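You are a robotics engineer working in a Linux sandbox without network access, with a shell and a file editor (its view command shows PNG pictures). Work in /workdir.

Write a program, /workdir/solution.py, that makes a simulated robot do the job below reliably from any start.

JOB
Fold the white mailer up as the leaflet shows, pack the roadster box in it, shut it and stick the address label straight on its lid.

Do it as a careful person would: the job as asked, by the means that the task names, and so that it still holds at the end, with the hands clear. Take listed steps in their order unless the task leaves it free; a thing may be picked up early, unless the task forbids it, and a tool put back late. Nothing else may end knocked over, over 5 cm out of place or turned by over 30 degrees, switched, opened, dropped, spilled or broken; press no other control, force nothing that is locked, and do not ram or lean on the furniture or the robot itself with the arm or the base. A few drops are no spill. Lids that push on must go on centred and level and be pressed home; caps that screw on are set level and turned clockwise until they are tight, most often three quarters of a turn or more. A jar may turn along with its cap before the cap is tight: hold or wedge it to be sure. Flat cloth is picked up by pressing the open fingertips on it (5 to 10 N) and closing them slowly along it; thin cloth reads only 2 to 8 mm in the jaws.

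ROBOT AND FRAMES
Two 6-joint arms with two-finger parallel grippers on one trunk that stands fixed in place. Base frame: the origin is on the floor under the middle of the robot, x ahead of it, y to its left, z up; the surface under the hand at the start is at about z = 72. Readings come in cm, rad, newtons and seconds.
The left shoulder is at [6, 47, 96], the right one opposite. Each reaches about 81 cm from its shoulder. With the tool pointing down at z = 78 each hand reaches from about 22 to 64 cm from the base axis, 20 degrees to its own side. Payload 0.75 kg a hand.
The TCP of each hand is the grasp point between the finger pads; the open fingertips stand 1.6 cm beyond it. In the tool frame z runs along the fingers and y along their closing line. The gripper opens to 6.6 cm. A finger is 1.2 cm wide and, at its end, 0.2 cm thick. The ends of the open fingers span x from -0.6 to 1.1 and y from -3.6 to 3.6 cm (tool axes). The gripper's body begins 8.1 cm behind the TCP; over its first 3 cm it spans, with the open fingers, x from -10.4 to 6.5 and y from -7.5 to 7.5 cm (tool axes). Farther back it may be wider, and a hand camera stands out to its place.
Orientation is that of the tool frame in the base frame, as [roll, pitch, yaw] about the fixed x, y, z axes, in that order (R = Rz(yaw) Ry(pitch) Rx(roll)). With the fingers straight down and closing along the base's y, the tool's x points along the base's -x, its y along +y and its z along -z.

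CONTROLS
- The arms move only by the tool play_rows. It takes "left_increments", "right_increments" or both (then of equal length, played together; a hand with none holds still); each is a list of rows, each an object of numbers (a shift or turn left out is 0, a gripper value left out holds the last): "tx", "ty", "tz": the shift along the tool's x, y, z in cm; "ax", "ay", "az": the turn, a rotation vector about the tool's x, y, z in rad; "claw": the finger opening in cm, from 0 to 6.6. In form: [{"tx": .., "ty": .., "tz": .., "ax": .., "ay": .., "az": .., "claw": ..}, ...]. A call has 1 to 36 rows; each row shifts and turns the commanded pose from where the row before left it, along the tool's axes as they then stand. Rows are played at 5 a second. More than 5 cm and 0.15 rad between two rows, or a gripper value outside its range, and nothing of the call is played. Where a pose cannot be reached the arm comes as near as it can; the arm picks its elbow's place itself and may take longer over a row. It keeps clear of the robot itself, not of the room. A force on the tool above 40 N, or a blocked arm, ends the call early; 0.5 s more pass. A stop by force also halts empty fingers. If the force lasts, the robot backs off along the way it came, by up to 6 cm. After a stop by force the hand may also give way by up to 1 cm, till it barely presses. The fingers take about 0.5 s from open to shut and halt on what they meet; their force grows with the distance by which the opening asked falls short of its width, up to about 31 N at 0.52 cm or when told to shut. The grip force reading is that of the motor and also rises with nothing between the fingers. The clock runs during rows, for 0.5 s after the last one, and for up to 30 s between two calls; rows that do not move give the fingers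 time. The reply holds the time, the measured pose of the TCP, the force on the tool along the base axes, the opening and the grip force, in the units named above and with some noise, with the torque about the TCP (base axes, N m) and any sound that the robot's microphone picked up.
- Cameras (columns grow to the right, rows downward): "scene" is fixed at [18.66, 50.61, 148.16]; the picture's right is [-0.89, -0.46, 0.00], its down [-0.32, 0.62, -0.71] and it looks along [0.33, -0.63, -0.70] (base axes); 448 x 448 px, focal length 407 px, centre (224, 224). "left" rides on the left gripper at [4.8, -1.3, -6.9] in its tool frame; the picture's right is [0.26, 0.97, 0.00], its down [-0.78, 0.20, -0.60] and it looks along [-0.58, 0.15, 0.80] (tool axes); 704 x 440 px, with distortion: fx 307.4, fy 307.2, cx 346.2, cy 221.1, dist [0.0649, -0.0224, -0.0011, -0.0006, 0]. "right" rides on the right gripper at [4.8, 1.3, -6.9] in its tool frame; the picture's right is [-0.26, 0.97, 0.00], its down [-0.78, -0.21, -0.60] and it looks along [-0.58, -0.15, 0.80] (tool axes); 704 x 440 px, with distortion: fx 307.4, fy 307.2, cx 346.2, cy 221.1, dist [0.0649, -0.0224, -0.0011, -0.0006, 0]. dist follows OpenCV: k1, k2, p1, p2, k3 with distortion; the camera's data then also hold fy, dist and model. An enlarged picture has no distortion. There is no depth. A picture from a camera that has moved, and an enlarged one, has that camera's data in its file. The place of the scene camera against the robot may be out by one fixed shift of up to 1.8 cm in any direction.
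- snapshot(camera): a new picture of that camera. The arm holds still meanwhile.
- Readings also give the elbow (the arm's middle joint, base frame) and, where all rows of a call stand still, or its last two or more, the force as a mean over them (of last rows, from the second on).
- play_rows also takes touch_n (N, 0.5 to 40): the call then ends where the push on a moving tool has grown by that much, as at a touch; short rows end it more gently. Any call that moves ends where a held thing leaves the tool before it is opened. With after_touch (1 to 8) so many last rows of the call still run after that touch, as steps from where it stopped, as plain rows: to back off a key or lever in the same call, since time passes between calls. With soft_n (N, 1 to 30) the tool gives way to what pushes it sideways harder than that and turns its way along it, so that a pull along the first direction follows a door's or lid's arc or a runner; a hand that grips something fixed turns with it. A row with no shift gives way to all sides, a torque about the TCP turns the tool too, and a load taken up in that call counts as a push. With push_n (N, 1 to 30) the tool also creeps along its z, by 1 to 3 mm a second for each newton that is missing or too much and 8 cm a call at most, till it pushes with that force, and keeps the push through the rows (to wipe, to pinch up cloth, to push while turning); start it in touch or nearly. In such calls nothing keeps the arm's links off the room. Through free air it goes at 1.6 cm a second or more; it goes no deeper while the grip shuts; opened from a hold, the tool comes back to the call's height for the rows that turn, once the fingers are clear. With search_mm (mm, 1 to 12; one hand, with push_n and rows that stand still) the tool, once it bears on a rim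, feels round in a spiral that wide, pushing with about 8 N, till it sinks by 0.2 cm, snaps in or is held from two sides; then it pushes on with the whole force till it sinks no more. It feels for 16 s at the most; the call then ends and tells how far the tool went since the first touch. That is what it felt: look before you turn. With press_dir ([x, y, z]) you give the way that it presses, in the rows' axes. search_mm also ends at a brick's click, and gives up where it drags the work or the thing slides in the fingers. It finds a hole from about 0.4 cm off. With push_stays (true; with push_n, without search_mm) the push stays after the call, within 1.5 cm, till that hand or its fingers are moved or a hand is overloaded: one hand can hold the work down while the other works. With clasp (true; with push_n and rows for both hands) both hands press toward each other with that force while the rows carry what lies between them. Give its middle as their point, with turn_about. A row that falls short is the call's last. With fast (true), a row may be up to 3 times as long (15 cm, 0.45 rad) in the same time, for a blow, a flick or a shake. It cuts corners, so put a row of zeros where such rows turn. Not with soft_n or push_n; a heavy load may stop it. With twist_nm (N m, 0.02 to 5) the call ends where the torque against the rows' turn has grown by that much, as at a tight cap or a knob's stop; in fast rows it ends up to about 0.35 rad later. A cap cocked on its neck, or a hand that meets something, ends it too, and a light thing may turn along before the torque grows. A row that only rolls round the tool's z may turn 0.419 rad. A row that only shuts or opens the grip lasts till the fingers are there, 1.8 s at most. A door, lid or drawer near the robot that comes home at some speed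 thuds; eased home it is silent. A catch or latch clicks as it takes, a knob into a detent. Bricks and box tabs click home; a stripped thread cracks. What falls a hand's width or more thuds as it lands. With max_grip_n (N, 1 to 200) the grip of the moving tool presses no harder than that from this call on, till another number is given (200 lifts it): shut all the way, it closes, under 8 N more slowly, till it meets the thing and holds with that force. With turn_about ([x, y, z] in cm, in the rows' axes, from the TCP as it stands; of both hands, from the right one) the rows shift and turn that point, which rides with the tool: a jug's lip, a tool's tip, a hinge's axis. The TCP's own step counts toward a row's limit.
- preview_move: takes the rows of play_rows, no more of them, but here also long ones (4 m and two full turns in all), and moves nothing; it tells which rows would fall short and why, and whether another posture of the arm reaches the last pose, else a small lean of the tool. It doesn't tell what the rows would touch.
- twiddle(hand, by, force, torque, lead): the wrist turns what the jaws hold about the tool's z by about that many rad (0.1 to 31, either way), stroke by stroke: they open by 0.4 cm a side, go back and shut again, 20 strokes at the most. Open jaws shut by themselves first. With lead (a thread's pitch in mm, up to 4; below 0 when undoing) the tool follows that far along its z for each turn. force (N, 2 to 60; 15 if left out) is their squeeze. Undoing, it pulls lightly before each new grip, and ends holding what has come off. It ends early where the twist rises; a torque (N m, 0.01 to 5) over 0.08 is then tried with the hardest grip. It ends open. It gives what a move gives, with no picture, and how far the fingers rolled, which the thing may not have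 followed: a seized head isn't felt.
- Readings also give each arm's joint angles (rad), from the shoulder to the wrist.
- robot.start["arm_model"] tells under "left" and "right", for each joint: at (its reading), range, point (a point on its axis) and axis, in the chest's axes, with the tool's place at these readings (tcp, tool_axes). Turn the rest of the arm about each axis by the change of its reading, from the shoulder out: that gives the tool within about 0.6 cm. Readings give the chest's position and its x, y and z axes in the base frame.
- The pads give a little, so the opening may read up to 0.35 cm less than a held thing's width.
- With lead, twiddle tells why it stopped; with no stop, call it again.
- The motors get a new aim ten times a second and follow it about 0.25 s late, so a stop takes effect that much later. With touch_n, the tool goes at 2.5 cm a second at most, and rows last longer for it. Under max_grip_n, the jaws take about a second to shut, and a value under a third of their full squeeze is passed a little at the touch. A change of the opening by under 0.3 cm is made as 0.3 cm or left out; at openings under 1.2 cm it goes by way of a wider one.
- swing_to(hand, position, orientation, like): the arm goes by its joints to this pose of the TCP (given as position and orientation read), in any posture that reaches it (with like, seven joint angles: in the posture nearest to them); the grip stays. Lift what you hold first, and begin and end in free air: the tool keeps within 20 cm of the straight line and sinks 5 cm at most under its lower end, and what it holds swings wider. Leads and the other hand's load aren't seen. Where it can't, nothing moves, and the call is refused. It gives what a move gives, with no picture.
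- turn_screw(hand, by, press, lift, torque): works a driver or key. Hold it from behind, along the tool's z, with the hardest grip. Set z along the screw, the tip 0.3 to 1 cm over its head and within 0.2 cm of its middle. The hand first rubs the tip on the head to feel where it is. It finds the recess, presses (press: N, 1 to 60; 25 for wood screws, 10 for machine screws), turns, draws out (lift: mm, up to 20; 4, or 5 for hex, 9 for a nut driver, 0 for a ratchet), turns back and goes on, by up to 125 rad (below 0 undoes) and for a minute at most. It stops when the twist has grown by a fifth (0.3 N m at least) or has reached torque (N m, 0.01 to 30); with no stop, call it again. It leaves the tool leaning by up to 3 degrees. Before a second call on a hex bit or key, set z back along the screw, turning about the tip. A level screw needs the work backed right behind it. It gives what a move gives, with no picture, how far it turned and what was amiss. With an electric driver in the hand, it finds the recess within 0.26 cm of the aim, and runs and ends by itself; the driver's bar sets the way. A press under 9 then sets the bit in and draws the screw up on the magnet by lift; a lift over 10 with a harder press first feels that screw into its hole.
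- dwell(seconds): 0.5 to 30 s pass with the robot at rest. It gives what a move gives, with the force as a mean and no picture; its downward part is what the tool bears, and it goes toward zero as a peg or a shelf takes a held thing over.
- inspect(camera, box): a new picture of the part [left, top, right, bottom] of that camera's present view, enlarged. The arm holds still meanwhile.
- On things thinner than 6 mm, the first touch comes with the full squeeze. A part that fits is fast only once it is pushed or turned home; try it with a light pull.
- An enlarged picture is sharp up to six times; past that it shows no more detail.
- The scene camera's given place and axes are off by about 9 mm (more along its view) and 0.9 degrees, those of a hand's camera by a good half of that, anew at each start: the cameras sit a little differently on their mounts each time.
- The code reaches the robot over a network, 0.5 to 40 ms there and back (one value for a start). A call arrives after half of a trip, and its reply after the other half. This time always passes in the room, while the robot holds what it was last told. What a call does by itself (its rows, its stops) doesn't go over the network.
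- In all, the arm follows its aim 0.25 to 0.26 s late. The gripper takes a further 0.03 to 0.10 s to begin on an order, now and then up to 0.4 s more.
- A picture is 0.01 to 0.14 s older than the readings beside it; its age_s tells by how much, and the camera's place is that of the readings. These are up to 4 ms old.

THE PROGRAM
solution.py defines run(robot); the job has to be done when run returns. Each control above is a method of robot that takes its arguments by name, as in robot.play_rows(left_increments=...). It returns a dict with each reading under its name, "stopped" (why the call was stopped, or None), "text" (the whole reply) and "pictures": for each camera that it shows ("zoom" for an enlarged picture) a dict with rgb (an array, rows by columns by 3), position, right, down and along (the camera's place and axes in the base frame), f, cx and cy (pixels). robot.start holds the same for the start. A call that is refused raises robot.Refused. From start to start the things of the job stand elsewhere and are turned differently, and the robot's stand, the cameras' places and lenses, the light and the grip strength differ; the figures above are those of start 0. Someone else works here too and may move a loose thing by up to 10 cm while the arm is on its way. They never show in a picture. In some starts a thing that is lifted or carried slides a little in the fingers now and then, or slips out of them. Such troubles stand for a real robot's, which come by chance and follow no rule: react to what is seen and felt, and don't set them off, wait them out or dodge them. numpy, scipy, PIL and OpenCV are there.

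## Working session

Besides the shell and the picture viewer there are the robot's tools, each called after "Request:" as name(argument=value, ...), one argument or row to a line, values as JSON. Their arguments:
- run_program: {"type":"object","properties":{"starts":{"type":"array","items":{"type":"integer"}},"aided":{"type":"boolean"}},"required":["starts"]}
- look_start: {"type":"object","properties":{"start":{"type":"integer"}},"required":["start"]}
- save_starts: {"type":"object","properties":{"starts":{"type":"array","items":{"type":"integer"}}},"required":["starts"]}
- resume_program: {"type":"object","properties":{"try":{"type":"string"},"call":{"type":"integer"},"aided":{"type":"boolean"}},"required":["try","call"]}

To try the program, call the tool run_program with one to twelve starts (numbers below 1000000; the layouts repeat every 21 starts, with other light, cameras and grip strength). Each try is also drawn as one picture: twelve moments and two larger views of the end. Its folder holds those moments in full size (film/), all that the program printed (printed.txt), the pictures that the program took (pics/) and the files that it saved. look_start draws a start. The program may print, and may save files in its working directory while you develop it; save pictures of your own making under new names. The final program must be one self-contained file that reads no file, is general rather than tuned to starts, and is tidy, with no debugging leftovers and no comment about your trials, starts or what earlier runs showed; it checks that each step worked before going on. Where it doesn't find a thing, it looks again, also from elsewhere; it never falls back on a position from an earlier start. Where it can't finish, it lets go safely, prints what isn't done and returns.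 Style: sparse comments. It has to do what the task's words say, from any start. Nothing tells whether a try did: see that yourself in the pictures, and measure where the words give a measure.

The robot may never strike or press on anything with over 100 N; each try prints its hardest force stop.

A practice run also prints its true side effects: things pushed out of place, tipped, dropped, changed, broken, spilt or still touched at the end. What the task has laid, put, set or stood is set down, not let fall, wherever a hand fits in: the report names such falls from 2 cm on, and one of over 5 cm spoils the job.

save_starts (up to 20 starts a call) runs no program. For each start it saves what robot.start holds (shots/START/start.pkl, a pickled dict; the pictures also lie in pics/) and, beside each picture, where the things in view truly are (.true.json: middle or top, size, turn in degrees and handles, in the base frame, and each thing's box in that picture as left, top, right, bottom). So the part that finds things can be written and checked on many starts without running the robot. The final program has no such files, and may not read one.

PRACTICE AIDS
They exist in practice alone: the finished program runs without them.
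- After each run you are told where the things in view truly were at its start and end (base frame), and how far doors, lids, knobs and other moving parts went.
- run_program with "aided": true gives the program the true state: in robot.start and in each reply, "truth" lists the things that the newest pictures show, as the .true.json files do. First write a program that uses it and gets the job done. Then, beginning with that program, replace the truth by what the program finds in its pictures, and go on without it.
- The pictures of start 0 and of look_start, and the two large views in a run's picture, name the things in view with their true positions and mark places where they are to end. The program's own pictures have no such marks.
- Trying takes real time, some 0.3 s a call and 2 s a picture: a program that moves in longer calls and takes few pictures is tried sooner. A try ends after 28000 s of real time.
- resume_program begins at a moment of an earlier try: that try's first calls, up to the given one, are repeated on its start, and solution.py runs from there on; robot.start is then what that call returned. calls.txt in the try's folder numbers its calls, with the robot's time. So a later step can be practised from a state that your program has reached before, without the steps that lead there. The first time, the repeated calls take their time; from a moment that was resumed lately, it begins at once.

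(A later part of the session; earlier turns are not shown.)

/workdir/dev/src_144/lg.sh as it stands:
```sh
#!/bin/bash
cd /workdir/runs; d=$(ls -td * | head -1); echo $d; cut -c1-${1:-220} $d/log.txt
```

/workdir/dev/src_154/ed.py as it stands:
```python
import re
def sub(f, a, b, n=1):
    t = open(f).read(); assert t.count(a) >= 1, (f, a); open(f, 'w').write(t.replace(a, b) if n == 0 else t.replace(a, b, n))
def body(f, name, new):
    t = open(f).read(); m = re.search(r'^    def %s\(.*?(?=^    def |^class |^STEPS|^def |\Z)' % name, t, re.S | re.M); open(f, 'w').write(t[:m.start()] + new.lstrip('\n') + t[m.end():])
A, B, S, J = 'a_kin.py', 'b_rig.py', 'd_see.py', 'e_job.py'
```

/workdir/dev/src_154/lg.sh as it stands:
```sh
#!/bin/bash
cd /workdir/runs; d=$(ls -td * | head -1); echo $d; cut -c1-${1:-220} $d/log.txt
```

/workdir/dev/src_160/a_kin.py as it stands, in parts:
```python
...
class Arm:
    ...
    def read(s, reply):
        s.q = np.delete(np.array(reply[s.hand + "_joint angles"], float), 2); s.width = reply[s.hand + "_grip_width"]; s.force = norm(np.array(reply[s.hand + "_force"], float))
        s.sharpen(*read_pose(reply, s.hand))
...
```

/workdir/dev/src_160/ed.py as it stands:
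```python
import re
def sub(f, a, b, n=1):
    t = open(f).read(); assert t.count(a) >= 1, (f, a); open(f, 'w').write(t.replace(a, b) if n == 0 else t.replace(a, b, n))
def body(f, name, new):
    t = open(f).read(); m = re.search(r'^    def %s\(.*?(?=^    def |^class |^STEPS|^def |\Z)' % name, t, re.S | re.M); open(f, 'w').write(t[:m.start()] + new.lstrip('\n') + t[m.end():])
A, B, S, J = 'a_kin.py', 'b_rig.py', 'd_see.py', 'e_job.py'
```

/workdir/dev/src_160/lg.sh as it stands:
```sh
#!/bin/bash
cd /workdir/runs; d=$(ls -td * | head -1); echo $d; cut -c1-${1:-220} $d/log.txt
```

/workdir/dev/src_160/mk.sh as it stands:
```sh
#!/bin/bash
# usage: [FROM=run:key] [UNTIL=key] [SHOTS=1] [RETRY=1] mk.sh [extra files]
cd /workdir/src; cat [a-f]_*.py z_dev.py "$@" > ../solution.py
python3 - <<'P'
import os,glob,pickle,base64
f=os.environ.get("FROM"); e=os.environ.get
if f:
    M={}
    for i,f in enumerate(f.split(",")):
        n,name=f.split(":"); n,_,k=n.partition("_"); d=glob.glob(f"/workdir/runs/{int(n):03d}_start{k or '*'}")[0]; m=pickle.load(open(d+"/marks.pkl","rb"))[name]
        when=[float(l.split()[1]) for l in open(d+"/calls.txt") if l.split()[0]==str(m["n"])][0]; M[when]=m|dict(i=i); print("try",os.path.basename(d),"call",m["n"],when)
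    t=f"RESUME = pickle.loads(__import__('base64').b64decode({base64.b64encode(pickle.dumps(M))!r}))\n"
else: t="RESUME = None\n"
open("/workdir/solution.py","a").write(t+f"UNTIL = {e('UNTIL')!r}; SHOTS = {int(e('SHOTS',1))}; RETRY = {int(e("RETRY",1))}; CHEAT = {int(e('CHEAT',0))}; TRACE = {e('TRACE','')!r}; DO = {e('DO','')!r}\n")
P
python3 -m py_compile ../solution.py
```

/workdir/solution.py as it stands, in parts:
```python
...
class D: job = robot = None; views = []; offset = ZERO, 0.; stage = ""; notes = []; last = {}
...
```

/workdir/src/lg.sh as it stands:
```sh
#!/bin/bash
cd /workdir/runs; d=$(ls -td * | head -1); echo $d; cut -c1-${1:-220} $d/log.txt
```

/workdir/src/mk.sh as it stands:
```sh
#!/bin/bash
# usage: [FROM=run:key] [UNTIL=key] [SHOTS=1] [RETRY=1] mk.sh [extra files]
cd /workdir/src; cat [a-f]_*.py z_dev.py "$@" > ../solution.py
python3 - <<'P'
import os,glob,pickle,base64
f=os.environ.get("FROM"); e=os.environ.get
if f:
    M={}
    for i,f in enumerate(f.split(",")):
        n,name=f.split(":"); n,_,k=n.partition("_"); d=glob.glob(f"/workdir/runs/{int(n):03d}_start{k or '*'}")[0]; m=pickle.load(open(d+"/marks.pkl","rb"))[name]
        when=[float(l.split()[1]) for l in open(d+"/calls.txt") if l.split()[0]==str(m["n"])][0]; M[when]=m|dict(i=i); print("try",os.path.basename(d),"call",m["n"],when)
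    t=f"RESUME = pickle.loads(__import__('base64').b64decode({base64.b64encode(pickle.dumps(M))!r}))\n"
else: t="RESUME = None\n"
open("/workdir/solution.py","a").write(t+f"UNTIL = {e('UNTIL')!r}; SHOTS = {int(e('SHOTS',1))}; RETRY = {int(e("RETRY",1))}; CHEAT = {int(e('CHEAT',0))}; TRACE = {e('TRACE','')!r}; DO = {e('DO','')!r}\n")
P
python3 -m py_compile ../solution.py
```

```bash
cd /workdir/src; ./lg.sh 220; grep -h "lock" ../runs/1[3-5]*/log.txt | head -40 | cut -c1-200
```

```text
166_start68
     296 roll l [16.4 -2.1 4.5] e[-0.1 0.1 0.3] w6.2 x=35.5 y=3.2 yaw=-93 F=81 B=90 lid=-14 LFE=79 LBE=86 LO=46 LT=31 LI=1 RFE=-9 RW=4 RO=1 RT=1 
     297 roll l [13.7 -2.1 5.7] e[-0.1 0.2 0.2] w6.2 LFE=81 LBE=87 LO=60 LT=34 
     298 roll l [10.1 -2. 5.9] e[-0.6 -0. 0.1] w6.2 LFE=89 LBE=89 LO=88 LT=41 LI=3 
     299 roll l [9.4 -1.3 5.4] e[-0.4 0.1 -0. ] w6.2 LFE=94 LO=90 LT=61 LI=8 
     300 roll l [9.2 -0.8 4.9] e[-0.2 0.1 0.2] w6.2 LFE=96 LT=71 LI=26 
     301 roll l [8.4 -0.6 4. ] e[-0.2 0. 0.2] w4.7 LT=75 LI=54 
     302 roll l [7.7 -0.6 3.1] e[-0.1 0. -0. ] w3.2 LFE=89 LO=88 LT=78 LI=68 
     303 roll l [7.3 -0.5 2.5] e[-0.4 0.1 0.2] w2.5 LT=77 LI=74 
     304 lock l [7.5 -0.4 1.5] e[-0.6 0.2 0.1] w1.8 | r [8. 5.1 2.8] e[0.3 -0.2 -0. ] w0.2 x=35.3 y=2.9 yaw=-94 LO=89 LI=94 <88.9 76.2 7.38 c1.80 w1.82>
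     305 lock l [7.8 -0.6 1.6] e[-0.5 0. 0.1] w1.2 | r [8. 5. 2.8] e[0.3 -0.3 -0. ] w0.2 LFE=90 LO=90 LT=70 LI=109 <89.9 70.4 8.13 c1.30 w1.17>
     306 lock l [7.2 -0.9 2.1] e[-0.4 -0.3 -0.1] w1.6 | r [8. 5. 2.8] e[0.3 -0.3 -0. ] w0.2 x=34.9 yaw=-92 B=92 LT=68 LI=100 tilt[ 0.4  0.3 -2.3] <89.9 68.0 7.28 c1.60 w1.62>
     307 lock l [7.5 -0.7 2.3] e[-0.5 -0.1 0.1] w1.3 | r [8. 4.9 2.8] e[0.4 -0.3 -0. ] w0.2 yaw=-93 LT=64 LI=109 tilt[ 0.3  0.2 -2.3] <89.6 64.4 7.72 c1.00 w1.31>
     308 lock l [7.6 -0.7 0.6] e[-0.4 -0.1 -0.2] w1.1 | r [8. 4.9 2.8] e[0.3 -0.4 -0. ] w0.2 x=35.1 B=91 lid=-12 LT=68 RW=2 <89.9 68.3 8.06 c1.00 w1.05>
     309 lock l [7.2 -1.1 1.9] e[-0.4 -0.5 -0.3] w1.5 | r [8.1 5. 2.8] e[0.4 -0.3 0. ] w0.2 x=34.9 y=2.7 yaw=-92 B=92 LT=64 LI=107 RW=5 tilt[ 0.6  0.5 -2.3] <89.7 64.5 7.57 c1.60 w1.46>
     310 lock l [7.5 -0.8 2.2] e[-0.4 -0.2 0. ] w1.3 | r [8. 4.9 2.8] e[0.3 -0.4 -0. ] w0.2 y=2.9 yaw=-93 LI=111 RW=3 tilt[ 0.5  0.6 -2.3] <89.8 63.7 7.81 c0.94 w1.30>
     311 lock l [7.6 -0.8 0.6] e[-0.3 -0.2 -0.2] w0.9 | r [8. 4.8 2.8] e[0.3 -0.4 -0. ] w0.2 LT=68 LI=112 RW=2 <90.1 67.6 8.19 c0.94 w0.92>
     312 lock l [7.2 -0.9 1.7] e[-0.4 -0.3 -0.5] w1.6 | r [8.1 4.9 2.8] e[0.4 -0.4 -0. ] w0.2 yaw=-92 LT=64 LI=106 RW=5 tilt[ 0.7  0.7 -2.2] <89.2 64.1 7.41 c1.60 w1.65>
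     313 lock l [7.6 -0.9 2. ] e[-0.3 -0.3 -0.2] w0.9 | r [8. 4.9 2.8] e[0.3 -0.4 0. ] w0.2 LT=66 LI=114 RO=2 tilt[ 0.8  0.9 -2.2] <90.2 65.9 8.19 c0.89 w0.91>
  ! 314 stopped in row 5 (left hand): the held thing left the tool
     317 lock l [7.7 -0.6 0.6] e[-0.3 -0. -0.2] w0.9 | r [7.9 5.3 2.8] e[0.2 -0. -0.1] w0.2 x=35.2 B=91 LT=67 LI=113 RW=3 RO=1 <90.1 67.2 8.19 c0.89 w0.94>
     317 lock l [7.7 -0.6 0.6] e[-0.3 -0. -0.2] w0.9 | r [7.9 5.3 2.8] e[0.2 -0. -0.1] w0.2  <90.1 67.2 8.19 c0.89 w0.94>
     318 lock l [7.4 -0.9 1.7] e[-0.2 -0.3 -0.5] w1.5 | r [7.8 5.4 2.8] e[0.1 0.1 -0. ] w0.2 B=92 LT=64 LI=108 RW=6 RO=2 tilt[ 0.7  0.6 -2.2] <89.5 64.1 7.62 c1.60 w1.48>
     319 lock l [7.7 -0.8 1.9] e[-0.3 -0.2 -0.3] w0.9 | r [7.8 5.4 2.8] e[0.1 0.1 -0. ] w0.2 LI=116 tilt[ 0.8  0.7 -2.2] <90.3 64.1 8.19 c0.84 w0.88>
     320 lock l [7.8 -0.8 0.9] e[-0.2 -0.2 0.1] w0.9 | r [7.7 5.3 2.7] e[0. 0. -0.1] w0.2 LT=66 LI=114 RW=2 RO=1 <90.2 66.1 8.20 c0.84 w0.88>
     321 lock l [7.5 -1. 1.6] e[-0.1 -0.4 -0.6] w1.5 | r [7.8 5.4 2.7] e[0.1 0.1 -0.1] w0.2 LT=64 LI=109 RW=6 RO=2 tilt[ 0.7  0.6 -2.2] <89.6 63.9 7.66 c1.60 w1.46>
     322 lock l [7.8 -0.8 1.8] e[-0.3 -0.2 -0.4] w0.9 | r [7.8 5.4 2.8] e[0.1 0.2 -0.1] w0.2 x=35.4 LI=116 tilt[ 0.7  0.7 -2.2] <90.3 63.6 8.19 c0.78 w0.87>
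     323 lock l [7.8 -0.8 0.9] e[-0.2 -0.2 0.1] w0.9 | r [7.7 5.3 2.7] e[-0. 0.1 -0.1] w0.2 LT=66 LI=114 RW=2 RO=1 <90.3 65.8 8.20 c0.78 w0.87>
     324 lock l [7.5 -1. 1.5] e[-0.1 -0.4 -0.7] w1.5 | r [7.7 5.4 2.7] e[0.1 0.2 -0.1] w0.2 LT=65 LI=108 RW=6 RO=3 tilt[ 0.8  0.7 -2.2] <89.5 64.6 7.66 c1.60 w1.47>
     325 lock l [7.8 -0.9 1.8] e[-0.3 -0.3 -0.4] w0.9 | r [7.8 5.5 2.7] e[0.1 0.2 -0.1] w0.2 LT=66 LI=114 tilt[ 0.9  1.  -2.2] <90.2 65.6 8.19 c0.70 w0.88>
     326 lock l [7.9 -1. 0.7] e[-0.2 -0.4 -0.1] w0.9 | r [7.6 5.3 2.6] e[-0.1 0. -0.2] w0.2 y=3.1 RW=2 RO=1 <90.2 66.3 8.20 c0.70 w0.87>
     327 lock l [7.5 -1.1 1.6] e[-0.1 -0.5 -0.6] w1.6 | r [7.7 5.4 2.7] e[0. 0.1 -0.1] w0.2 LT=63 LI=108 RW=6 RO=2 tilt[ 0.7  0.7 -2.2] <89.4 63.2 7.55 c1.60 w1.55>
     328 lock l [7.8 -0.8 1.7] e[-0.1 -0.2 -0.5] w1.0 | r [7.7 5.4 2.7] e[0. 0.1 -0.1] w0.2 yaw=-93 LT=64 LI=114 RW=4 tilt[ 0.7  0.7 -2.2] <90.5 64.4 8.12 c0.97 w1.00>
  ! 329 stopped in row 5 (left hand): the held thing left the tool
     332 lock l [7.7 -0.7 0.6] e[-0.3 -0.1 -0.2] w1.0 | r [7.9 5.5 2.6] e[0.2 0.3 -0.2] w0.2 x=35.6 y=2.9 LT=67 LI=112 RW=2 RO=1 <90.1 66.6 8.13 c0.97 w0.97>
     332 lock l [7.7 -0.7 0.6] e[-0.3 -0.1 -0.2] w1.0 | r [7.9 5.5 2.6] e[0.2 0.3 -0.2] w0.2  <90.1 66.6 8.13 c0.97 w0.97>
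     333 lock l [7.4 -1.1 1.6] e[-0.3 -0.5 -0.6] w1.5 | r [7.9 5.6 2.6] e[0.3 0.3 -0.2] w0.2 LT=63 LI=109 RW=5 RO=2 tilt[ 0.6  0.7 -2.2] <89.5 63.4 7.60 c1.60 w1.46>
  ! 334 stopped in row 3 (left hand): the held thing left the tool
     337 lock l [7.4 -0.6 2.5] e[-0.6 0. 0.3] w1.0 | r [8.2 5.7 2.6] e[0.5 0.5 -0.2] w0.2 x=35.9 y=2.7 LI=114 RW=4 tilt[ 0.6  0.7 -2.3] <90.5 63.9 8.05 c0.91 w1.00>
     337 lock l [7.4 -0.6 2.5] e[-0.6 0. 0.3] w1.0 | r [8.2 5.7 2.6] e[0.5 0.5 -0.2] w0.2  tilt[ 0.6  0.7 -2.3] <90.5 63.9 8.05 c0.91 w1.00>
     338 lock l [7.4 -0.6 0.9] e[-0.5 0. 0.1] w0.9 | r [8.2 5.6 2.6] e[0.5 0.3 -0.2] w0.2 LT=67 RW=2 RO=1 <90.2 66.6 8.20 c0.91 w0.94>
     339 lock l [7.2 -1. 2.1] e[-0.5 -0.4 -0.1] w1.4 | r [8.2 5.6 2.6] e[0.5 0.3 -0.2] w0.2 x=35.6 LT=62 LI=109 RW=4 tilt[ 0.5  0.4 -2.3] <89.5 62.4 7.58 c1.60 w1.42>
  ! 340 stopped in row 4 (left hand): the held thing left the tool
     343 lock l [7.4 -0.6 2.3] e[-0.6 -0. 0.1] w0.9 | r [8.2 5.7 2.6] e[0.5 0.4 -0.2] w0.2 x=35.9 yaw=-94 LT=64 LI=116 RW=2 <90.3 64.1 8.19 c0.86 w0.91>
     343 lock l [7.4 -0.6 2.3] e[-0.6 -0. 0.1] w0.9 | r [8.2 5.7 2.6] e[0.5 0.4 -0.2] w0.2  <90.3 64.1 8.19 c0.86 w0.91>
     344 lock l [7.4 -0.4 0.9] e[-0.6 0.2 0.1] w0.9 | r [8.2 5.7 2.6] e[0.5 0.4 -0.2] w0.2 LT=66 LI=114 <90.2 66.3 8.20 c0.86 w0.92>
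     345 lock l [7. -1. 2.] e[-0.6 -0.4 -0.2] w1.6 | r [8.2 5.7 2.6] e[0.6 0.4 -0.2] w0.2 x=35.7 yaw=-93 LT=62 LI=107 RW=4 tilt[ 0.5  0.3 -2.2] <89.2 61.6 7.33 c1.60 w1.65>
     346 lock l [7.5 -1. 2. ] e[-0.5 -0.4 -0.2] w0.9 | r [8.1 5.5 2.6] e[0.4 0.2 -0.2] w0.2 LT=64 LI=116 tilt[ 0.5  0.4 -2.2] <90.3 64.0 8.19 c0.80 w0.88>
     347 lock l [7.6 -1. 0.7] e[-0.5 -0.4 -0.1] w0.9 | r [8.1 5.4 2.5] e[0.4 0.2 -0.3] w0.2 yaw=-94 LT=66 LI=114 RW=1 <90.2 65.7 8.19 c0.80 w0.91>
     348 lock l [8.3 -0.5 8.1] e[-0.1 0.1 0.1] w3.5 | r [8.1 5.4 2.5] e[0.4 0.1 -0.3] w0.2 B=91 LFE=80 LBE=87 LO=52 LT=42 LI=69 <52.0 41.9 7.34 c3.50 w3.48>
STOPPED lock:941 < roll:928 < g:1227 < <module>:1 Trouble('the left wall did not click home')
     l tip [ 8.3  -0.49  8.06] err [-0.15  0.11  0.06] w 3.48
     r tip [8.07 5.4  2.55] err [ 0.38  0.12 -0.27] w 0.18
TROUBLE 404 lock < roll < side < left_side Trouble('the left wall did not click home')
TROUBLE 408 lock < roll < side < left_side Trouble('the left wall did not click home')
TROUBLE 346 lock < roll < side < left_side Trouble('the left wall did not click home')
TROUBLE 403 lock < roll < side < left_side Trouble('the left wall did not click home')
     367 lock l [7.4 -0.5 1.7] e[-0.7 0.1 0.3] w1.9 | r [7.6 5. 2.8] e[0.2 -0.1 0. ] w0.2 LT=88 LI=76 <88.6 87.7 sum 251.9>
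     371 lock l [7.8 -0.5 1.9] e[-0.5 0.1 0.4] w1.4 | r [7.6 5.1 2.8] e[0.2 -0. -0. ] w0.2 x=34.7 y=2.8 yaw=-89 LO=90 LT=71 LI=105 RW=6 <89.5 70.8 sum 265.7>
     371 lock l [7.8 -0.5 1.9] e[-0.5 0.1 0.4] w1.4 | r [7.6 5.1 2.8] e[0.2 -0. -0. ] w0.2  <89.5 70.8 sum 265.7>
     372 lock l [8.3 -0.6 1.5] e[-0.2 -0. -0. ] w2.5 | r [7.6 5.1 2.8] e[0.2 -0. -0. ] w0.2  <89.6 70.8 sum 266.3>
     373 lock l [8.6 -0.6 1.6] e[-0.4 -0. 0.1] w2.6 | r [7.6 5.1 2.8] e[0.2 -0. 0. ] w0.2 LI=110 <89.9 70.3 sum 270.0>
     374 lock l [8.7 -0.6 1.5] e[-0.3 -0. 0. ] w2.6 | r [7.6 5. 2.8] e[0.1 -0.1 -0. ] w0.2 RW=4 <89.9 70.0 sum 270.0>
     375 lock l [8.8 -0.6 1.5] e[-0.2 0. 0. ] w2.7 | r [7.6 5. 2.8] e[0.1 -0.2 -0. ] w0.2 y=3.0 yaw=-90 LT=70 <89.9 69.7 sum 269.9>
     376 lock l [8.8 -0.6 1.5] e[-0.2 0. 0. ] w2.7 | r [7.6 4.9 2.8] e[0.1 -0.2 -0. ] w0.2  <89.9 69.7 sum 269.9>
     377 lock l [8.8 -0.5 1.4] e[-0.4 0.1 0.5] w2.6 | r [7.6 4.9 2.8] e[0.1 -0.2 -0. ] w0.2  <89.9 70.1 sum 270.0>
     378 lock l [8. -0.9 1.4] e[-0.4 -0.3 -0.1] w1.4 | r [7.5 4.8 2.8] e[0.1 -0.3 -0. ] w0.2 x=34.5 yaw=-89 LI=108 <89.7 70.0 sum 267.4>
     379 lock l [8.3 -0.8 1.2] e[-0.2 -0.2 -0.3] w2.5 | r [7.5 4.8 2.8] e[0.1 -0.3 -0. ] w0.2 LT=71 LI=103 <89.4 71.2 sum 264.0>
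     380 lock l [8.8 -0.7 1.4] e[-0.2 -0.1 -0.1] w2.6 | r [7.5 4.8 2.8] e[0.1 -0.3 -0. ] w0.2 yaw=-90 LT=70 LI=110 <89.9 69.9 sum 270.0>
     381 lock l [8.8 -0.7 1.4] e[-0.2 -0.1 -0.1] w2.6 | r [7.5 4.8 2.8] e[0.1 -0.3 -0. ] w0.2  <89.9 69.6 sum 269.9>
     382 lock l [8.9 -0.7 1.4] e[-0.1 -0.1 -0.1] w2.6 | r [7.5 4.8 2.8] e[0.1 -0.3 -0. ] w0.2  <89.9 69.6 sum 270.0>
     383 lock l [9. -0.6 1.3] e[-0. -0. -0.2] w2.7 | r [7.5 4.8 2.8] e[0.1 -0.3 -0. ] w0.2 RW=3 <89.9 69.5 sum 270.0>
     384 lock l [9. -0.6 1.3] e[-0. 0. -0.2] w2.8 | r [7.5 4.7 2.8] e[0.1 -0.4 -0. ] w0.2  <89.9 69.5 sum 270.0>
     385 lock l [9. -0.6 1.2] e[-0.2 0. 0.3] w2.7 | r [7.5 4.7 2.8] e[0.1 -0.4 -0. ] w0.2 yaw=-91 <89.9 70.1 sum 270.0>
     386 lock l [8. -1. 1.3] e[-0.3 -0.4 -0.2] w1.3 | r [7.5 4.7 2.8] e[0. -0.4 -0. ] w0.2 x=34.3 yaw=-89 LI=108 RW=5 <89.8 70.4 sum 268.1>
     387 lock l [8.7 -0.8 1. ] e[0.2 -0.2 -0.5] w2.5 | r [7.5 4.7 2.8] e[0. -0.4 -0. ] w0.2 LT=75 LI=106 <89.8 74.6 sum 270.0>
     388 lock l [8.8 -0.8 1.4] e[-0.2 -0.2 -0.1] w2.6 | r [7.5 4.7 2.8] e[0.1 -0.4 -0. ] w0.2  <89.8 74.7 sum 270.0>
     389 lock l [8.9 -0.8 1.4] e[-0.1 -0.2 -0.1] w2.6 | r [7.5 4.7 2.8] e[0.1 -0.4 -0. ] w0.2  <89.8 74.7 sum 270.0>
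     390 lock l [8.9 -0.7 1.3] e[-0.1 -0.1 -0.2] w2.7 | r [7.5 4.7 2.8] e[0.1 -0.5 -0. ] w0.2 yaw=-90 RW=4 <89.7 74.8 sum 270.0>
     391 lock l [9. -0.7 1.3] e[-0. -0.1 -0.2] w2.7 | r [7.5 4.6 2.8] e[0. -0.5 -0. ] w0.2  <89.7 75.0 sum 270.1>
     392 lock l [9. -0.7 1.3] e[0. -0.1 -0.2] w2.8 | r [7.5 4.6 2.8] e[0. -0.5 -0. ] w0.2  <89.7 75.1 sum 270.0>
     393 lock l [9.1 -0.6 1.3] e[0.1 -0. -0.2] w2.8 | r [7.5 4.6 2.8] e[0. -0.5 -0. ] w0.2 y=3.2 <89.7 75.3 sum 270.0>
     394 lock l [9.1 -0.6 1. ] e[-0.1 -0. 0.1] w2.8 | r [7.5 4.6 2.8] e[0. -0.6 -0. ] w0.2 LT=80 LI=100 <89.6 80.3 sum 270.1>
     395 lock l [8.2 -0.7 7. ] e[-0.2 -0.1 -0. ] w3.5 | r [7.5 4.6 2.8] e[0. -0.6 -0. ] w0.2 y=3.0 yaw=-89 LI=98 RW=5 <89.5 80.6 sum 268.5>
     396 lock l [8.2 -0.9 5.1] e[-0.1 -0.3 -0.3] w0.0 x=34.1 LO=90 <90.5 80.6 sum 269.5>
     397 lock l [8.2 -0.9 5.1] e[-0.1 -0.3 -0.1] w0.0 LT=88 LI=92 <90.5 88.2 sum 271.0>
     398 lock l [8.2 -0.8 8.9] e[-0.1 -0.2 -0.1] w0.0 LO=89 LI=91 <89.4 88.1 sum 268.6>
     367 lock l [7.4 -0.5 1.8] e[-0.7 0.1 0.4] w1.9 | r [7.6 5.1 2.8] e[0.2 -0. 0. ] w0.2 LT=88 LI=75 <88.6 88.0 sum 251.8>
     371 lock l [7.7 -0.4 2. ] e[-0.7 0.2 0.5] w1.3 | r [7.7 5.2 2.8] e[0.3 0.1 0. ] w0.2 y=2.8 LO=89 LT=71 LI=104 <89.4 71.0 sum 264.4>
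     371 lock l [7.7 -0.4 2. ] e[-0.7 0.2 0.5] w1.3 | r [7.7 5.2 2.8] e[0.3 0.1 0. ] w0.2  <89.4 71.0 sum 264.4>
     372 lock l [7.8 -0.7 1.4] e[-0.1 -0.1 -0.1] w2.4 | r [7.7 5.2 2.8] e[0.3 0.1 0. ] w0.2 RW=5 <89.4 70.4 sum 264.1>
     373 lock l [8.5 -0.5 8.2] e[0. 0.1 0.2] w3.5 | r [7.7 5.2 2.8] e[0.3 0.1 0. ] w0.2 yaw=-89 LFE=86 LBE=88 LO=64 LT=53 LI=64 <64.0 53.2 sum 181.2>
     367 lock l [7.4 -0.5 1.8] e[-0.7 0.1 0.4] w1.9 | r [7.6 5.1 2.8] e[0.2 -0.1 0. ] w0.2 LT=89 LI=74 <88.6 89.0 sum 251.3>
```

```bash
cd /workdir/runs; for d in 15[4-9]_* 16[0-5]_*; do f=$d/log.txt; [ -f $f ] || continue; a=$(awk '/== front_wall/{p=1} /== back_wall/{p=0} p' $f | grep -E "lever_wall|fit|stopped" | sed -E 's/.*(lever_wall -1).* (F=[0-9]+).*/L:\2/; s/.*fit.*\| (F=[-0-9]+).*/see:\1/; s/.*stopped.*force.*/STOP/; s/.*left the tool.*/lt/' | tr '\n' ' '); [ -n "$a" ] && echo "$d $a | $(grep -c 'did not click' $f)"; done; sed -n 125,140p 165_start68/calls.txt
```

```text
154_start22 see:F=-1 L:F=88 see:F=89  | 0
154_start24 see:F=-1 L:F=88 see:F=89  | 0
154_start25 see:F=-1 L:F=88 see:F=89  | 0
154_start27 see:F=-0 L:F=89 see:F=89  | 0
154_start29 see:F=-1 L:F=88 see:F=89  | 0
154_start31 see:F=6 see:F=6 see:F=-3 L:F=89 see:F=89 see:F=89 see:F=88  | 0
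154_start33 see:F=1 L:F=88 see:F=89  | 0
154_start34 see:F=-1 L:F=88 see:F=89  | 0
154_start35 see:F=1 L:F=88 see:F=88  | 0
154_start36 see:F=0 L:F=88 see:F=89  | 0
154_start37 see:F=-1 L:F=86 see:F=87  | 0
154_start38 see:F=-3 L:F=88 see:F=89  | 0
160_start42 see:F=-0 L:F=88 see:F=88  | 0
160_start43 see:F=-2 L:F=88 see:F=88  | 0
160_start44 see:F=1 L:F=88 see:F=90  | 0
160_start45 see:F=-1 L:F=88 see:F=89  | 0
160_start47 see:F=-1 L:F=88 see:F=88  | 0
160_start48 see:F=-1 L:F=88 see:F=89  | 0
160_start49 see:F=-1 L:F=88 see:F=89  | 0
160_start51 see:F=-1 L:F=88 see:F=88  | 0
160_start53 see:F=-1 L:F=86 see:F=87  | 0
160_start58 see:F=-1 L:F=88 see:F=86  | 0
160_start60 see:F=-1 L:F=88 see:F=89  | 0
160_start61 see:F=-0 L:F=87 see:F=87  | 0
165_start64 see:F=-1 L:F=88 see:F=89  | 0
165_start66 see:F=-2 L:F=89 see:F=87  | 0
165_start68 see:F=-1 STOP L:F=81 see:F=81  | 5
165_start71 see:F=-1 L:F=88 see:F=89  | 0
165_start73 see:F=-1 L:F=88 see:F=88  | 0
165_start75 see:F=-0 L:F=88 see:F=88  | 0
165_start77 see:F=-1 L:F=88 see:F=89  | 0
165_start79 see:F=-1 L:F=88 see:F=90  | 0
165_start81 see:F=-1 L:F=88 see:F=89  | 0
165_start83 see:F=1 L:F=89 see:F=89  | 0
165_start85 see:F=0 L:F=88 see:F=88  | 0
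165_start87 see:F=-0 L:F=89 see:F=89  | 0
125 166.8 s swing_to
126 168.1 s swing_to
127 169.2 s play_rows
128 171.8 s play_rows
129 174.0 s play_rows
130 175.2 s play_rows
131 175.2 s inspect
132 183.0 s play_rows
133 185.3 s play_rows
134 186.6 s dwell
135 190.7 s play_rows
136 191.5 s play_rows
137 192.4 s play_rows
138 193.8 s play_rows
139 193.8 s inspect
140 195.4 s play_rows
```

```bash
cd /workdir/src; sed -n 205,236p e_job.py; grep -h "force on the tool passed" ../runs/1[56]*/log.txt | cut -c1-120 | wc -l; grep "force on the tool passed" ../runs/1[56]*/log.txt | cut -c1-150 | grep -v TROUBLE
```

```text
        if now > 80 - 3 * s.tries: return True
        s.rig.home("left")
        if not s.on_bench(1): return s.to_bench()
        s.hold_base("right", 2.7, 35, 3.8); s.lever_wall(-1, [(a, -.15) for a in np.linspace(now * (now > 12), 150, 11)], 8)
        s.state.update({"front": 88, "right front ear": -18}); s.lift_off("right"); s.rig.home("right")
    def back_wall(s):
        s.look("left", (2, 3, 3), [(-30, 40), (10, 30)], ["back", "lid", "front"]); now = s.state["back"]; s.rig.home("left")
        if now > 62: return True
        if now < 12 and not s.on_bench(2.5): return s.to_bench()
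        s.hold_base("right", 1.3, 30, OPEN); lying = now + s.state["lid"]
        if now < 25:
            s.lever_wall(1, [(now * (now > 12), 0), (30, .2), (45, .4), (62, .7)] if now > 12 else [(0, 0), (15, 0), (30, .2), (45, .4), (62, .7)], .5); now = lying = 30
        s.overfold(now, lying)
    def overfold(s, back, lid):
        """Takes the lid, which stands at that angle to the table, and bends the back wall far over by it."""
        m = s.frame("left"); s.rig.height = RAISED * (back > 35)
        def at(back, lid, drift=0, off=-.14, opening=0, u=6.5, force=0, raised=0, m=m):
            along, normal = rx(lid).T[1:]; skew = np.interp(back, [15, 60], [12, 30]); R = tool(cos(skew) * (cos(raised) * U + sin(raised) * normal) + sin(skew) * along, -along)
            p = [u, 5.26 - drift, .14] + 4.81 * rx(back)[:, 1] + 5.7 * along - (off + .14) * normal
            return m(tip_at(p, R, opening, -normal), R, opening, force * normal - np.interp(back, [90, 110], [0, 9]) * UP)
        def bench(*angles): return at(*angles, m=s.frame("left", dict(x=BENCH["x"] + .8, yaw=-90)))
        under = [at(back, lid, 0, 2.5, OPEN, 14.5, 0, 20), at(back, lid, 0, 2.5, OPEN, 10, 0, 20), at(back, lid, 0, 1.2, OPEN, 7.5, 0, 18)]
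        under += [at(back + k * (62 - back), lid + k * (62 - lid), 0, 0, opening, 6.5, force, raised) for k, opening, force, raised in ((.25, OPEN, 1, 12), (.6, OPEN, 2, 0), (.94, 2.5, 2, 0))]
        over = [bench(*angles) for angles in ((62, 62), (75, 75, .4), (90, 90, 1.1), (105, 105, 2), (115, 115, 2.8), (125, 123, 3.3), (135, 128, 3.4), (141, 125, 3.4))]
        s.rig.goto("left", under[:1], then=under + over); s.move("left", under[1:], 7); s.pinch("left", at(62, 62))
        s.rig.height = RAISED; s.lift_off("right"); s.rig.home("right")
        s.move("left", over, 6); s.rig.dwell(25)
        s.move("left", [bench(138, 100, 3.4), bench(135, 85, 3.4), bench(105, 70, 2.5), bench(82, 68, 2)], 8); s.rig.let_go("left", 8, 3)
        s.state.update({"back": 76, "lid": -14, "left back ear": 8, "x": BENCH["x"] - 1.2, "yaw": -90})
class Sides(Walls):
    """Folds the ears in and rolls the side walls over them."""
    def hold_back(s, hand, pose):
7
../runs/154_start31/log.txt:  ! 275 stopped in row 7 (right hand): the force on the tool passed its limit at 40 N (the readings are from after the sto
../runs/160_start42/log.txt:  ! 386 stopped in row 9 (left hand): the force on the tool passed its limit at 40 N (the readings are from after the stop
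../runs/165_start68/log.txt:  ! 134 stopped (left hand): the force on the tool passed its limit at 40 N (the readings are from after the stop)
../runs/165_start68/log.txt:  ! 446 stopped in row 9 (left hand): the force on the tool passed its limit at 41 N (the readings are from after the stop
```

```bash
cd /workdir/src; cp -r /workdir/src /workdir/dev/src_165; cat a_kin.py | sed -n 60,148p; python3 - <<'P'
exec(open('ed.py').read())
sub(J,"if now > 80 - 3 * s.tries: return True","if now > 85 - s.tries: return True")
P
FROM=165_68:back_wall DO='
_d=Rig.dwell
def dw(r,t):
    log("dwell",t,[round(a.force,1) for a in r.arm.values()]); at("left"); _d(r,t); log("after",[round(a.force,1) for a in r.arm.values()])
Rig.dwell=dw
THEN="front_wall"' UNTIL=right_side RETRY=1 SHOTS=1 ./mk.sh
```

```text
    return np.maximum(points[:, 0] - 18.5, points[:, 2] - 84).min()
def shoulder(hand): return np.array([6, -47 * SIDE[hand], 96.0])
def links(hand, q):
    """A point on each joint's axis, the axes, and the tool's axes."""
    side = SIDE[hand]; d = np.degrees(q)
    Z = rz(side * d[0]); A = Z @ ry(d[1] + d[2] - 90); B = A @ rx(side * d[3]); D = B @ ry(d[4])
    top = shoulder(hand); elbow = top + UPPER * Z @ [np.sin(q[1] + BEND), 0, np.cos(q[1] + BEND)]; wrist = elbow + FORE * A[:, 0]
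    axes = np.array([side * Z[:, 2], Z[:, 1], Z[:, 1], side * A[:, 0], B[:, 1], side * D[:, 0]])
    return np.array([top, top, elbow, wrist, wrist, wrist]), axes, D @ rx(side * d[5]) @ FLANGE
def forward(hand, q):
    at, _, R = links(hand, q)
    return at[5] + HAND * R[:, 2], R
def inverse(hand, p, R, near):
    side = SIDE[hand]; wrist = p - HAND * R[:, 2] - shoulder(hand); far = norm(wrist)
    if not 5 < far < UPPER + FORE - .05: return None
    yaw = np.arctan2(wrist[1], wrist[0]); rise = np.arcsin(wrist[2] / far)
    lift = np.pi / 2 - rise - BEND - np.arccos((UPPER ** 2 + far ** 2 - FORE ** 2) / (2 * UPPER * far))
    pitch = np.arccos((FORE ** 2 + far ** 2 - UPPER ** 2) / (2 * FORE * far)) - rise
    W = (rz(np.degrees(yaw)) @ ry(np.degrees(pitch))).T @ R @ FLANGE.T; found = []
    for k in (1, -1):
        q = np.array([side * yaw, lift, pitch + np.pi / 2 - lift, side * np.arctan2(k * W[1, 0], -k * W[2, 0]), k * np.arccos(np.clip(W[0, 0], -1, 1)), side * np.arctan2(k * W[0, 1], k * W[0, 2])])
        q[3::2] = near[3::2] + wrap(q[3::2] - near[3::2]); found.append(q)
    return min(found, key=lambda q: np.abs(q - near).sum())
def jacobian(hand, q):
    at, axes, R = links(hand, q)
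    return np.cross(axes, at[5] + R @ (TIP + HAND * UP) - at).T / 100
def leeway(q): return min((q - LIMITS[0]).min(), (LIMITS[1] - q).min())
def read_pose(reply, hand): return np.array(reply[hand + "_position"], float), Rotation.from_euler("xyz", reply[hand + "_orientation"]).as_matrix()
def camera_axes(picture): return Rotation.from_matrix(np.column_stack([picture[k] for k in ("right", "down", "along")])).as_matrix()
class Trouble(Exception):
    """A step cannot go on as planned."""
class Refusal(Trouble):
    """The robot would not make a move."""
class Arm:
    """One arm's readings, commands and calibration. Its poses are those of the middle between the fingertips."""
    def __init__(s, hand, start):
        s.hand = hand; s.errors = np.zeros(18); s.learnt = np.zeros((2, 6))
        p, R = read_pose(start, hand); picture = start["pictures"][hand]
        s.mount = R.T @ (picture["position"] - p) - TIP, R.T @ camera_axes(picture)
        s.read(start); s.claw = min(s.width, OPEN); s.settle(s.q, s.q, np.zeros(6))
    def read(s, reply):
        s.q = np.delete(np.array(reply[s.hand + "_joint angles"], float), 2); s.width = reply[s.hand + "_grip_width"]; s.force = norm(np.array(reply[s.hand + "_force"], float))
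        s.sharpen(*read_pose(reply, s.hand))
    def sharpen(s, p, R):
        """The tool's pose is read more finely than the joints."""
        q = inverse(s.hand, p, R, s.q)
        if q is not None and np.abs(q - s.q).max() < .02: s.q = q
    def settle(s, wanted, ordered, run):
        s.wanted, s.ordered, s.run = wanted, ordered, run
        s.goal, s.push, s.preload = s.pose(wanted), ZERO, np.zeros(6)
    def lag(s, q, run):
        """How far gravity and friction leave each joint from its command after it has run that way."""
        at, axes, R = links(s.hand, q); weights = ((.75, at[2], 2), (.4, at[3], 3), (.9, at[5] + R @ [-1, 0, 7], 6))
        load = -.0981 * sum(mass * np.cross(axes, p - at)[:, 2] * (np.arange(6) < joints) for mass, p, joints in weights)
        sag = load * [0, .185, .11, .35, .38, .3]; band = np.abs(load) * [0, .1, .045, 0, 0, 0] + [.18, .5, .35, .1, .28, .15]
        return np.where(run > 0, np.radians(sag - band) + s.learnt[0], np.radians(sag + band) + s.learnt[1])
    def learn(s):
        miss = np.clip(s.q - s.ordered - s.lag(s.q, s.run), -.015, .015)
        s.learnt += .3 * miss * [s.run > .012, s.run < -.012]
    def foot(s):
        B = rot(s.errors[9:12]); middle = np.array([35, 0, TABLE])
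        return B, middle - B @ middle + s.errors[6:9]
    def pose(s, q=None):
        p, R = forward(s.hand, (s.q if q is None else q) + s.errors[:6]); B, t = s.foot()
        return B @ (p + R @ TIP) + t, B @ R
    def camera(s, q):
        p, R = s.pose(q)
        return p + R @ (s.mount[0] + s.errors[12:15]), R @ rot(s.errors[15:]) @ s.mount[1]
    def solve(s, p, R, near):
        B, t = s.foot(); q = inverse(s.hand, B.T @ (p - R @ TIP - t), B.T @ R, near + s.errors[:6])
        return None if q is None else q - s.errors[:6]
    def parts(s, q, opening):
        at = links(s.hand, q + s.errors[:6])[0]; cube = block([-3.5] * 3, [3.5] * 3, 8)
        return hand_parts(*s.pose(q), opening) + [np.vstack([cube + p for p in np.linspace(a, b, 8)]) for a, b in (at[1:3], at[2:4])]
    def posture(s, poses):
        """How awkward it is to follow these poses, and the best joint angles to begin with."""
        best = np.inf, None; first = s.solve(*poses[0][:2], np.zeros(6))
        if first is None: return best
        crowding = 5 * max(0, 1.5 - min(off_platform(CORNERS @ R.T + p) for p, R, *_ in poses))
        crowding += max(0, 19 - min(norm((p - (HAND + TIP[2]) * R[:, 2] - shoulder(s.hand))[:2]) for p, R, *_ in poses))
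        for q in (first, wrap(first * [1, 1, 1, 1, -1, 1] + [0, 0, 0, np.pi, 0, np.pi])):
            Q = [q]; bend = q[4]
            for p, R, *_ in poses:
                Q.append(s.solve(p, R, Q[-1]))
                if Q[-1] is None: return best
            Q = np.array(Q[1:]); twist = np.abs(Q).max(0); jump = np.abs(np.diff(Q[:, 3], prepend=Q[0, 3])).max()
            cost = crowding + 1.2 * twist[3] + .3 * twist[5] + 1.5 * (bend < 0) + 100 * max(0, .15 - leeway(Q)) + 3 * max(0, jump - .6) + 12 * max(0, .6 - Q[:, 2].min())
            if cost < best[0]: best = cost, Q[0]
        return best
try 165_start68 call 148 204.8
```

Request:
resume_program(
  try="165_start68",
  call=148,
  aided=true,
)

```text
start 68: the program ran to its end; ended at 571 s after 222 calls; force stops 1, the hardest at 40 N; side effects: none; picture: runs/167_start68/film.png
truly, at the start (base frame, cm): white mailer middle [32.4, -2.4, 72.1], turned -83.0 degrees; roadster box middle [56.9, 15.1, 73.7], turned -73.0 degrees; white mailer inside top [32.8, -2.4, 72.3], turned -83.0 degrees; address label middle [48.8, -32.6, 79.5], turned -107.0 degrees; white mailer right inner wall middle [34.3, -19.0, 72.1], turned to 0.0 degrees (shut 90.0, open 0.0); white mailer right wall top middle [34.0, -16.3, 72.1], turned to 0.0 degrees (shut 90.0, open 0.0); white mailer right outer wall middle [33.7, -13.6, 72.1], turned to -0.0 degrees (shut 90.0, open 0.0); white mailer right back ear middle [41.1, -12.2, 72.1], turned to 0.0 degrees (shut 90.0, open 0.0); white mailer right front ear middle [26.2, -14.0, 72.1], turned to -0.0 degrees (shut 90.0, open 0.0); white mailer right lid wing middle [48.7, -10.0, 72.1], turned to 0.0 degrees (shut 90.0, open 0.0); label feeder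 middle [52.9, -33.9, 75.7], turned -107.0 degrees; white mailer back wall middle [40.0, -1.5, 72.1], turned to -0.0 degrees (shut 90.0, open 0.0); white mailer front wall middle [24.8, -3.3, 72.1], turned to 0.0 degrees (shut 90.0, open 0.0); white mailer lid middle [47.4, -0.7, 72.1], turned to -0.0 degrees (shut 90.0, open 0.0); white mailer tuck flap middle [54.5, 0.2, 72.1], turned to 0.0 degrees (shut 90.0, open 0.0); white mailer left back ear middle [38.6, 9.1, 72.1], turned to 0.0 degrees (shut 90.0, open 0.0)
truly, at the end (base frame, cm): white mailer middle [35.1, 2.6, 72.1], turned -93.0 degrees; roadster box middle [57.0, 19.9, 73.7], turned -91.0 degrees; white mailer inside top [35.5, 2.6, 72.3], turned -93.0 degrees; address label middle [48.8, -32.6, 79.5], turned -107.0 degrees; white mailer left lid wing middle [42.0, 11.7, 82.0], turned to 0.3 degrees (shut 90.0, open 0.0); white mailer tuck flap middle [43.4, 2.1, 88.7], turned to -0.0 degrees (shut 90.0, open 0.0); white mailer lid middle [41.5, 2.3, 81.9], turned to -16.5 degrees (shut 90.0, open 0.0); white mailer left wall top middle [35.5, 11.1, 77.0], turned to 80.6 degrees (shut 90.0, open 0.0); white mailer left inner wall middle [35.5, 10.7, 74.7], turned to 98.4 degrees (shut 90.0, open 0.0); white mailer left outer wall middle [35.5, 11.4, 74.6], turned to 89.5 degrees (shut 90.0, open 0.0); white mailer back wall middle [40.3, 2.3, 74.6], turned to 91.4 degrees (shut 90.0, open 0.0); white mailer right lid wing middle [40.9, -7.1, 82.0], turned to 7.1 degrees (shut 90.0, open 0.0); white mailer front wall middle [29.8, 2.8, 74.5], turned to 88.0 degrees (shut 90.0, open 0.0); white mailer right back ear middle [39.8, -8.4, 74.4], turned to -0.9 degrees (shut 90.0, open 0.0); white mailer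 right front ear middle [28.5, -7.7, 74.4], turned to -20.1 degrees (shut 90.0, open 0.0); white mailer right outer wall middle [34.5, -8.7, 72.2], turned to 1.0 degrees (shut 90.0, open 0.0)
truly, parts that move: white mailer right inner wall turns from 90 (shut) to 0 (open) degrees: 0 at the start, 0 to 0.7 on the way, 0.6 at the end; white mailer right wall top turns from 90 (shut) to 0 (open) degrees: 0 at the start, 0 to 1.4 on the way, 1.2 at the end; white mailer right outer wall turns from 90 (shut) to 0 (open) degrees: -0 at the start, -0.1 to 1.1 on the way, 1 at the end; white mailer right back ear turns from 90 (shut) to 0 (open) degrees: 0 at the start, -1.1 to 0.1 on the way, -0.9 at the end; white mailer right front ear turns from 90 (shut) to 0 (open) degrees: -0 at the start, -40 to -0 on the way, -20.1 at the end; white mailer right lid wing turns from 90 (shut) to 0 (open) degrees: 0 at the start, 0 to 19.7 on the way, 7.1 at the end; white mailer back wall turns from 90 (shut) to 0 (open) degrees: -0 at the start, -0 to 135 on the way, 91.4 at the end; white mailer front wall turns from 90 (shut) to 0 (open) degrees: 0 at the start, 0 to 149.4 on the way, 88 at the end
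```

```bash
cd /workdir/src; ./lg.sh 220
```

```text
167_start68
== front_wall @148 sim 205 real 0 cpu 1
  fit 152 r2.4 0.55 x=35.1-0.01 y=-2.4+0.02 yaw=-92+0.2 RFE=-9-9 | F=81
  [164] pinch left: x=35.1 y=-2.4 yaw=-92 F=83 LFE=19 LT=1 RFE=-9
dwell 8 [np.float64(17.9), np.float64(19.9)]
     l tip [ 9.38 -2.87  2.26] err [-0.07 -0.55 -0.18] w 0.27
after [np.float64(17.7), np.float64(21.4)]
  [171] lever_wall -1: yaw=-94 F=89 LFE=-2 RFE=-20
  fit 180 r2.4 0.55 x=34.8-0.00 y=-2.7+0.07 yaw=-94+0.6 | F=89
== back_wall @180 sim 260 real 72 cpu 5
  fit 184 r2.4 0.55 x=34.8+0.03 y=-2.7+0.05 yaw=-94+0.6 | F=89 B=-0 lid=0
  [204] pry_ear 1: x=34.7 y=-2.9 LBE=23
  [212] pinch left: LBE=42
dwell 0.5 [np.float64(7.0), np.float64(23.1)]
     l tip [10.01  6.55  2.36] err [ 0.32 -0.03 -0.08] w 0.23
after [np.float64(7.2), np.float64(22.4)]
  [219] lever_wall 1: B=27 LBE=11
  [227] pinch left: B=55 lid=6 LW=1
dwell 25 [np.float64(3.7), np.float64(2.5)]
     l tip [ 6.36 -4.36  8.09] err [0.12 0.2  0.25] w 0.23
after [np.float64(3.8), np.float64(1.1)]
  [238] overfold 30 30: x=33.5 yaw=-90 B=77 lid=-16 LBE=4 RBE=-1
  fit 247 r2.4 0.50 x=33.5+0.07 y=-2.9+0.00 yaw=-90-0.1 | F=88 B=77 lid=-15
== left_side @250 sim 387 real 256 cpu 10
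  fit 258 r2.4 0.51 x=33.5+0.07 y=-2.9+0.07 yaw=-90-0.1 | B=78 lid=-16 LO=1 LT=-0 LI=-0
  [269] pinch right: x=33.7 B=78 RW=4
  [273] hold_back right: x=35.4 y=3.6 yaw=-93 B=90
  fit 281 r2.4 0.50 x=35.4-0.02 y=3.6+0.14 yaw=-93+0.2 RW=9-7 | F=88 lid=-19 LFE=-3 LBE=4 LO=2 LT=2 LI=-1
dwell 6 [np.float64(5.6), np.float64(15.1)]
     l tip [6.2  2.74 1.76] err [-0.   -0.09 -0.08] w 0.0
after [np.float64(3.3), np.float64(14.7)]
  [290] fold_ear left back: lid=-19 LBE=84 RW=9
dwell 6 [np.float64(0.9), np.float64(15.2)]
     l tip [ 6.25 -2.74  1.86] err [ 0.07  0.17 -0.05] w 0.0
after [np.float64(1.3), np.float64(14.4)]
  [298] fold_ear left front: F=83 LFE=78
  fit 307 r2.4 0.48 x=35.3+0.02 y=3.5+0.12 yaw=-93+0.4 LBE=84+5 RW=9-8 | F=84 lid=-19 LFE=80 LBE=89 LO=2 LT=2 LI=-1
  [316] sweep left: x=35.2 y=3.4 yaw=-94 lid=-23 LBE=86 LO=45 LT=31 LI=2 RW=13 RO=1 RT=1
  ! 337 stopped in row 3 (left hand): the held thing left the tool
  ! 345 stopped in row 3 (left hand): the held thing left the tool
  ! 348 stopped in row 2 (left hand): the held thing left the tool
  ! 352 heard: click, click
  [354] roll left: y=2.8 yaw=-92 F=88 B=92 lid=-17 LFE=89 LBE=90 LO=90 LT=81 LI=98 RW=8
  fit 369 r2.4 0.42 x=35.4-0.04 y=2.8+0.06 yaw=-93+0.5 lid=-16-3 LT=81+16 LI=98-4 RW=7-4 | B=94 lid=-20 LO=90 LT=96 LI=94
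== right_side @369 sim 564 real 542 cpu 30
  label u 34.43 v 15.52 z 7.50 yaw -14 lid -16 flap -0
== end @370 sim 564 real 546 cpu 30
```

```bash
cd /workdir/src; python3 build.py /workdir/solution.py; cp /workdir/solution.py /workdir/dev/final_168.py; wc /workdir/solution.py; grep -c "D.robot\|pickle\|open(" /workdir/solution.py
```

```text
unused: __call__
2368 lines
 2368 12363 97277 /workdir/solution.py
0
```

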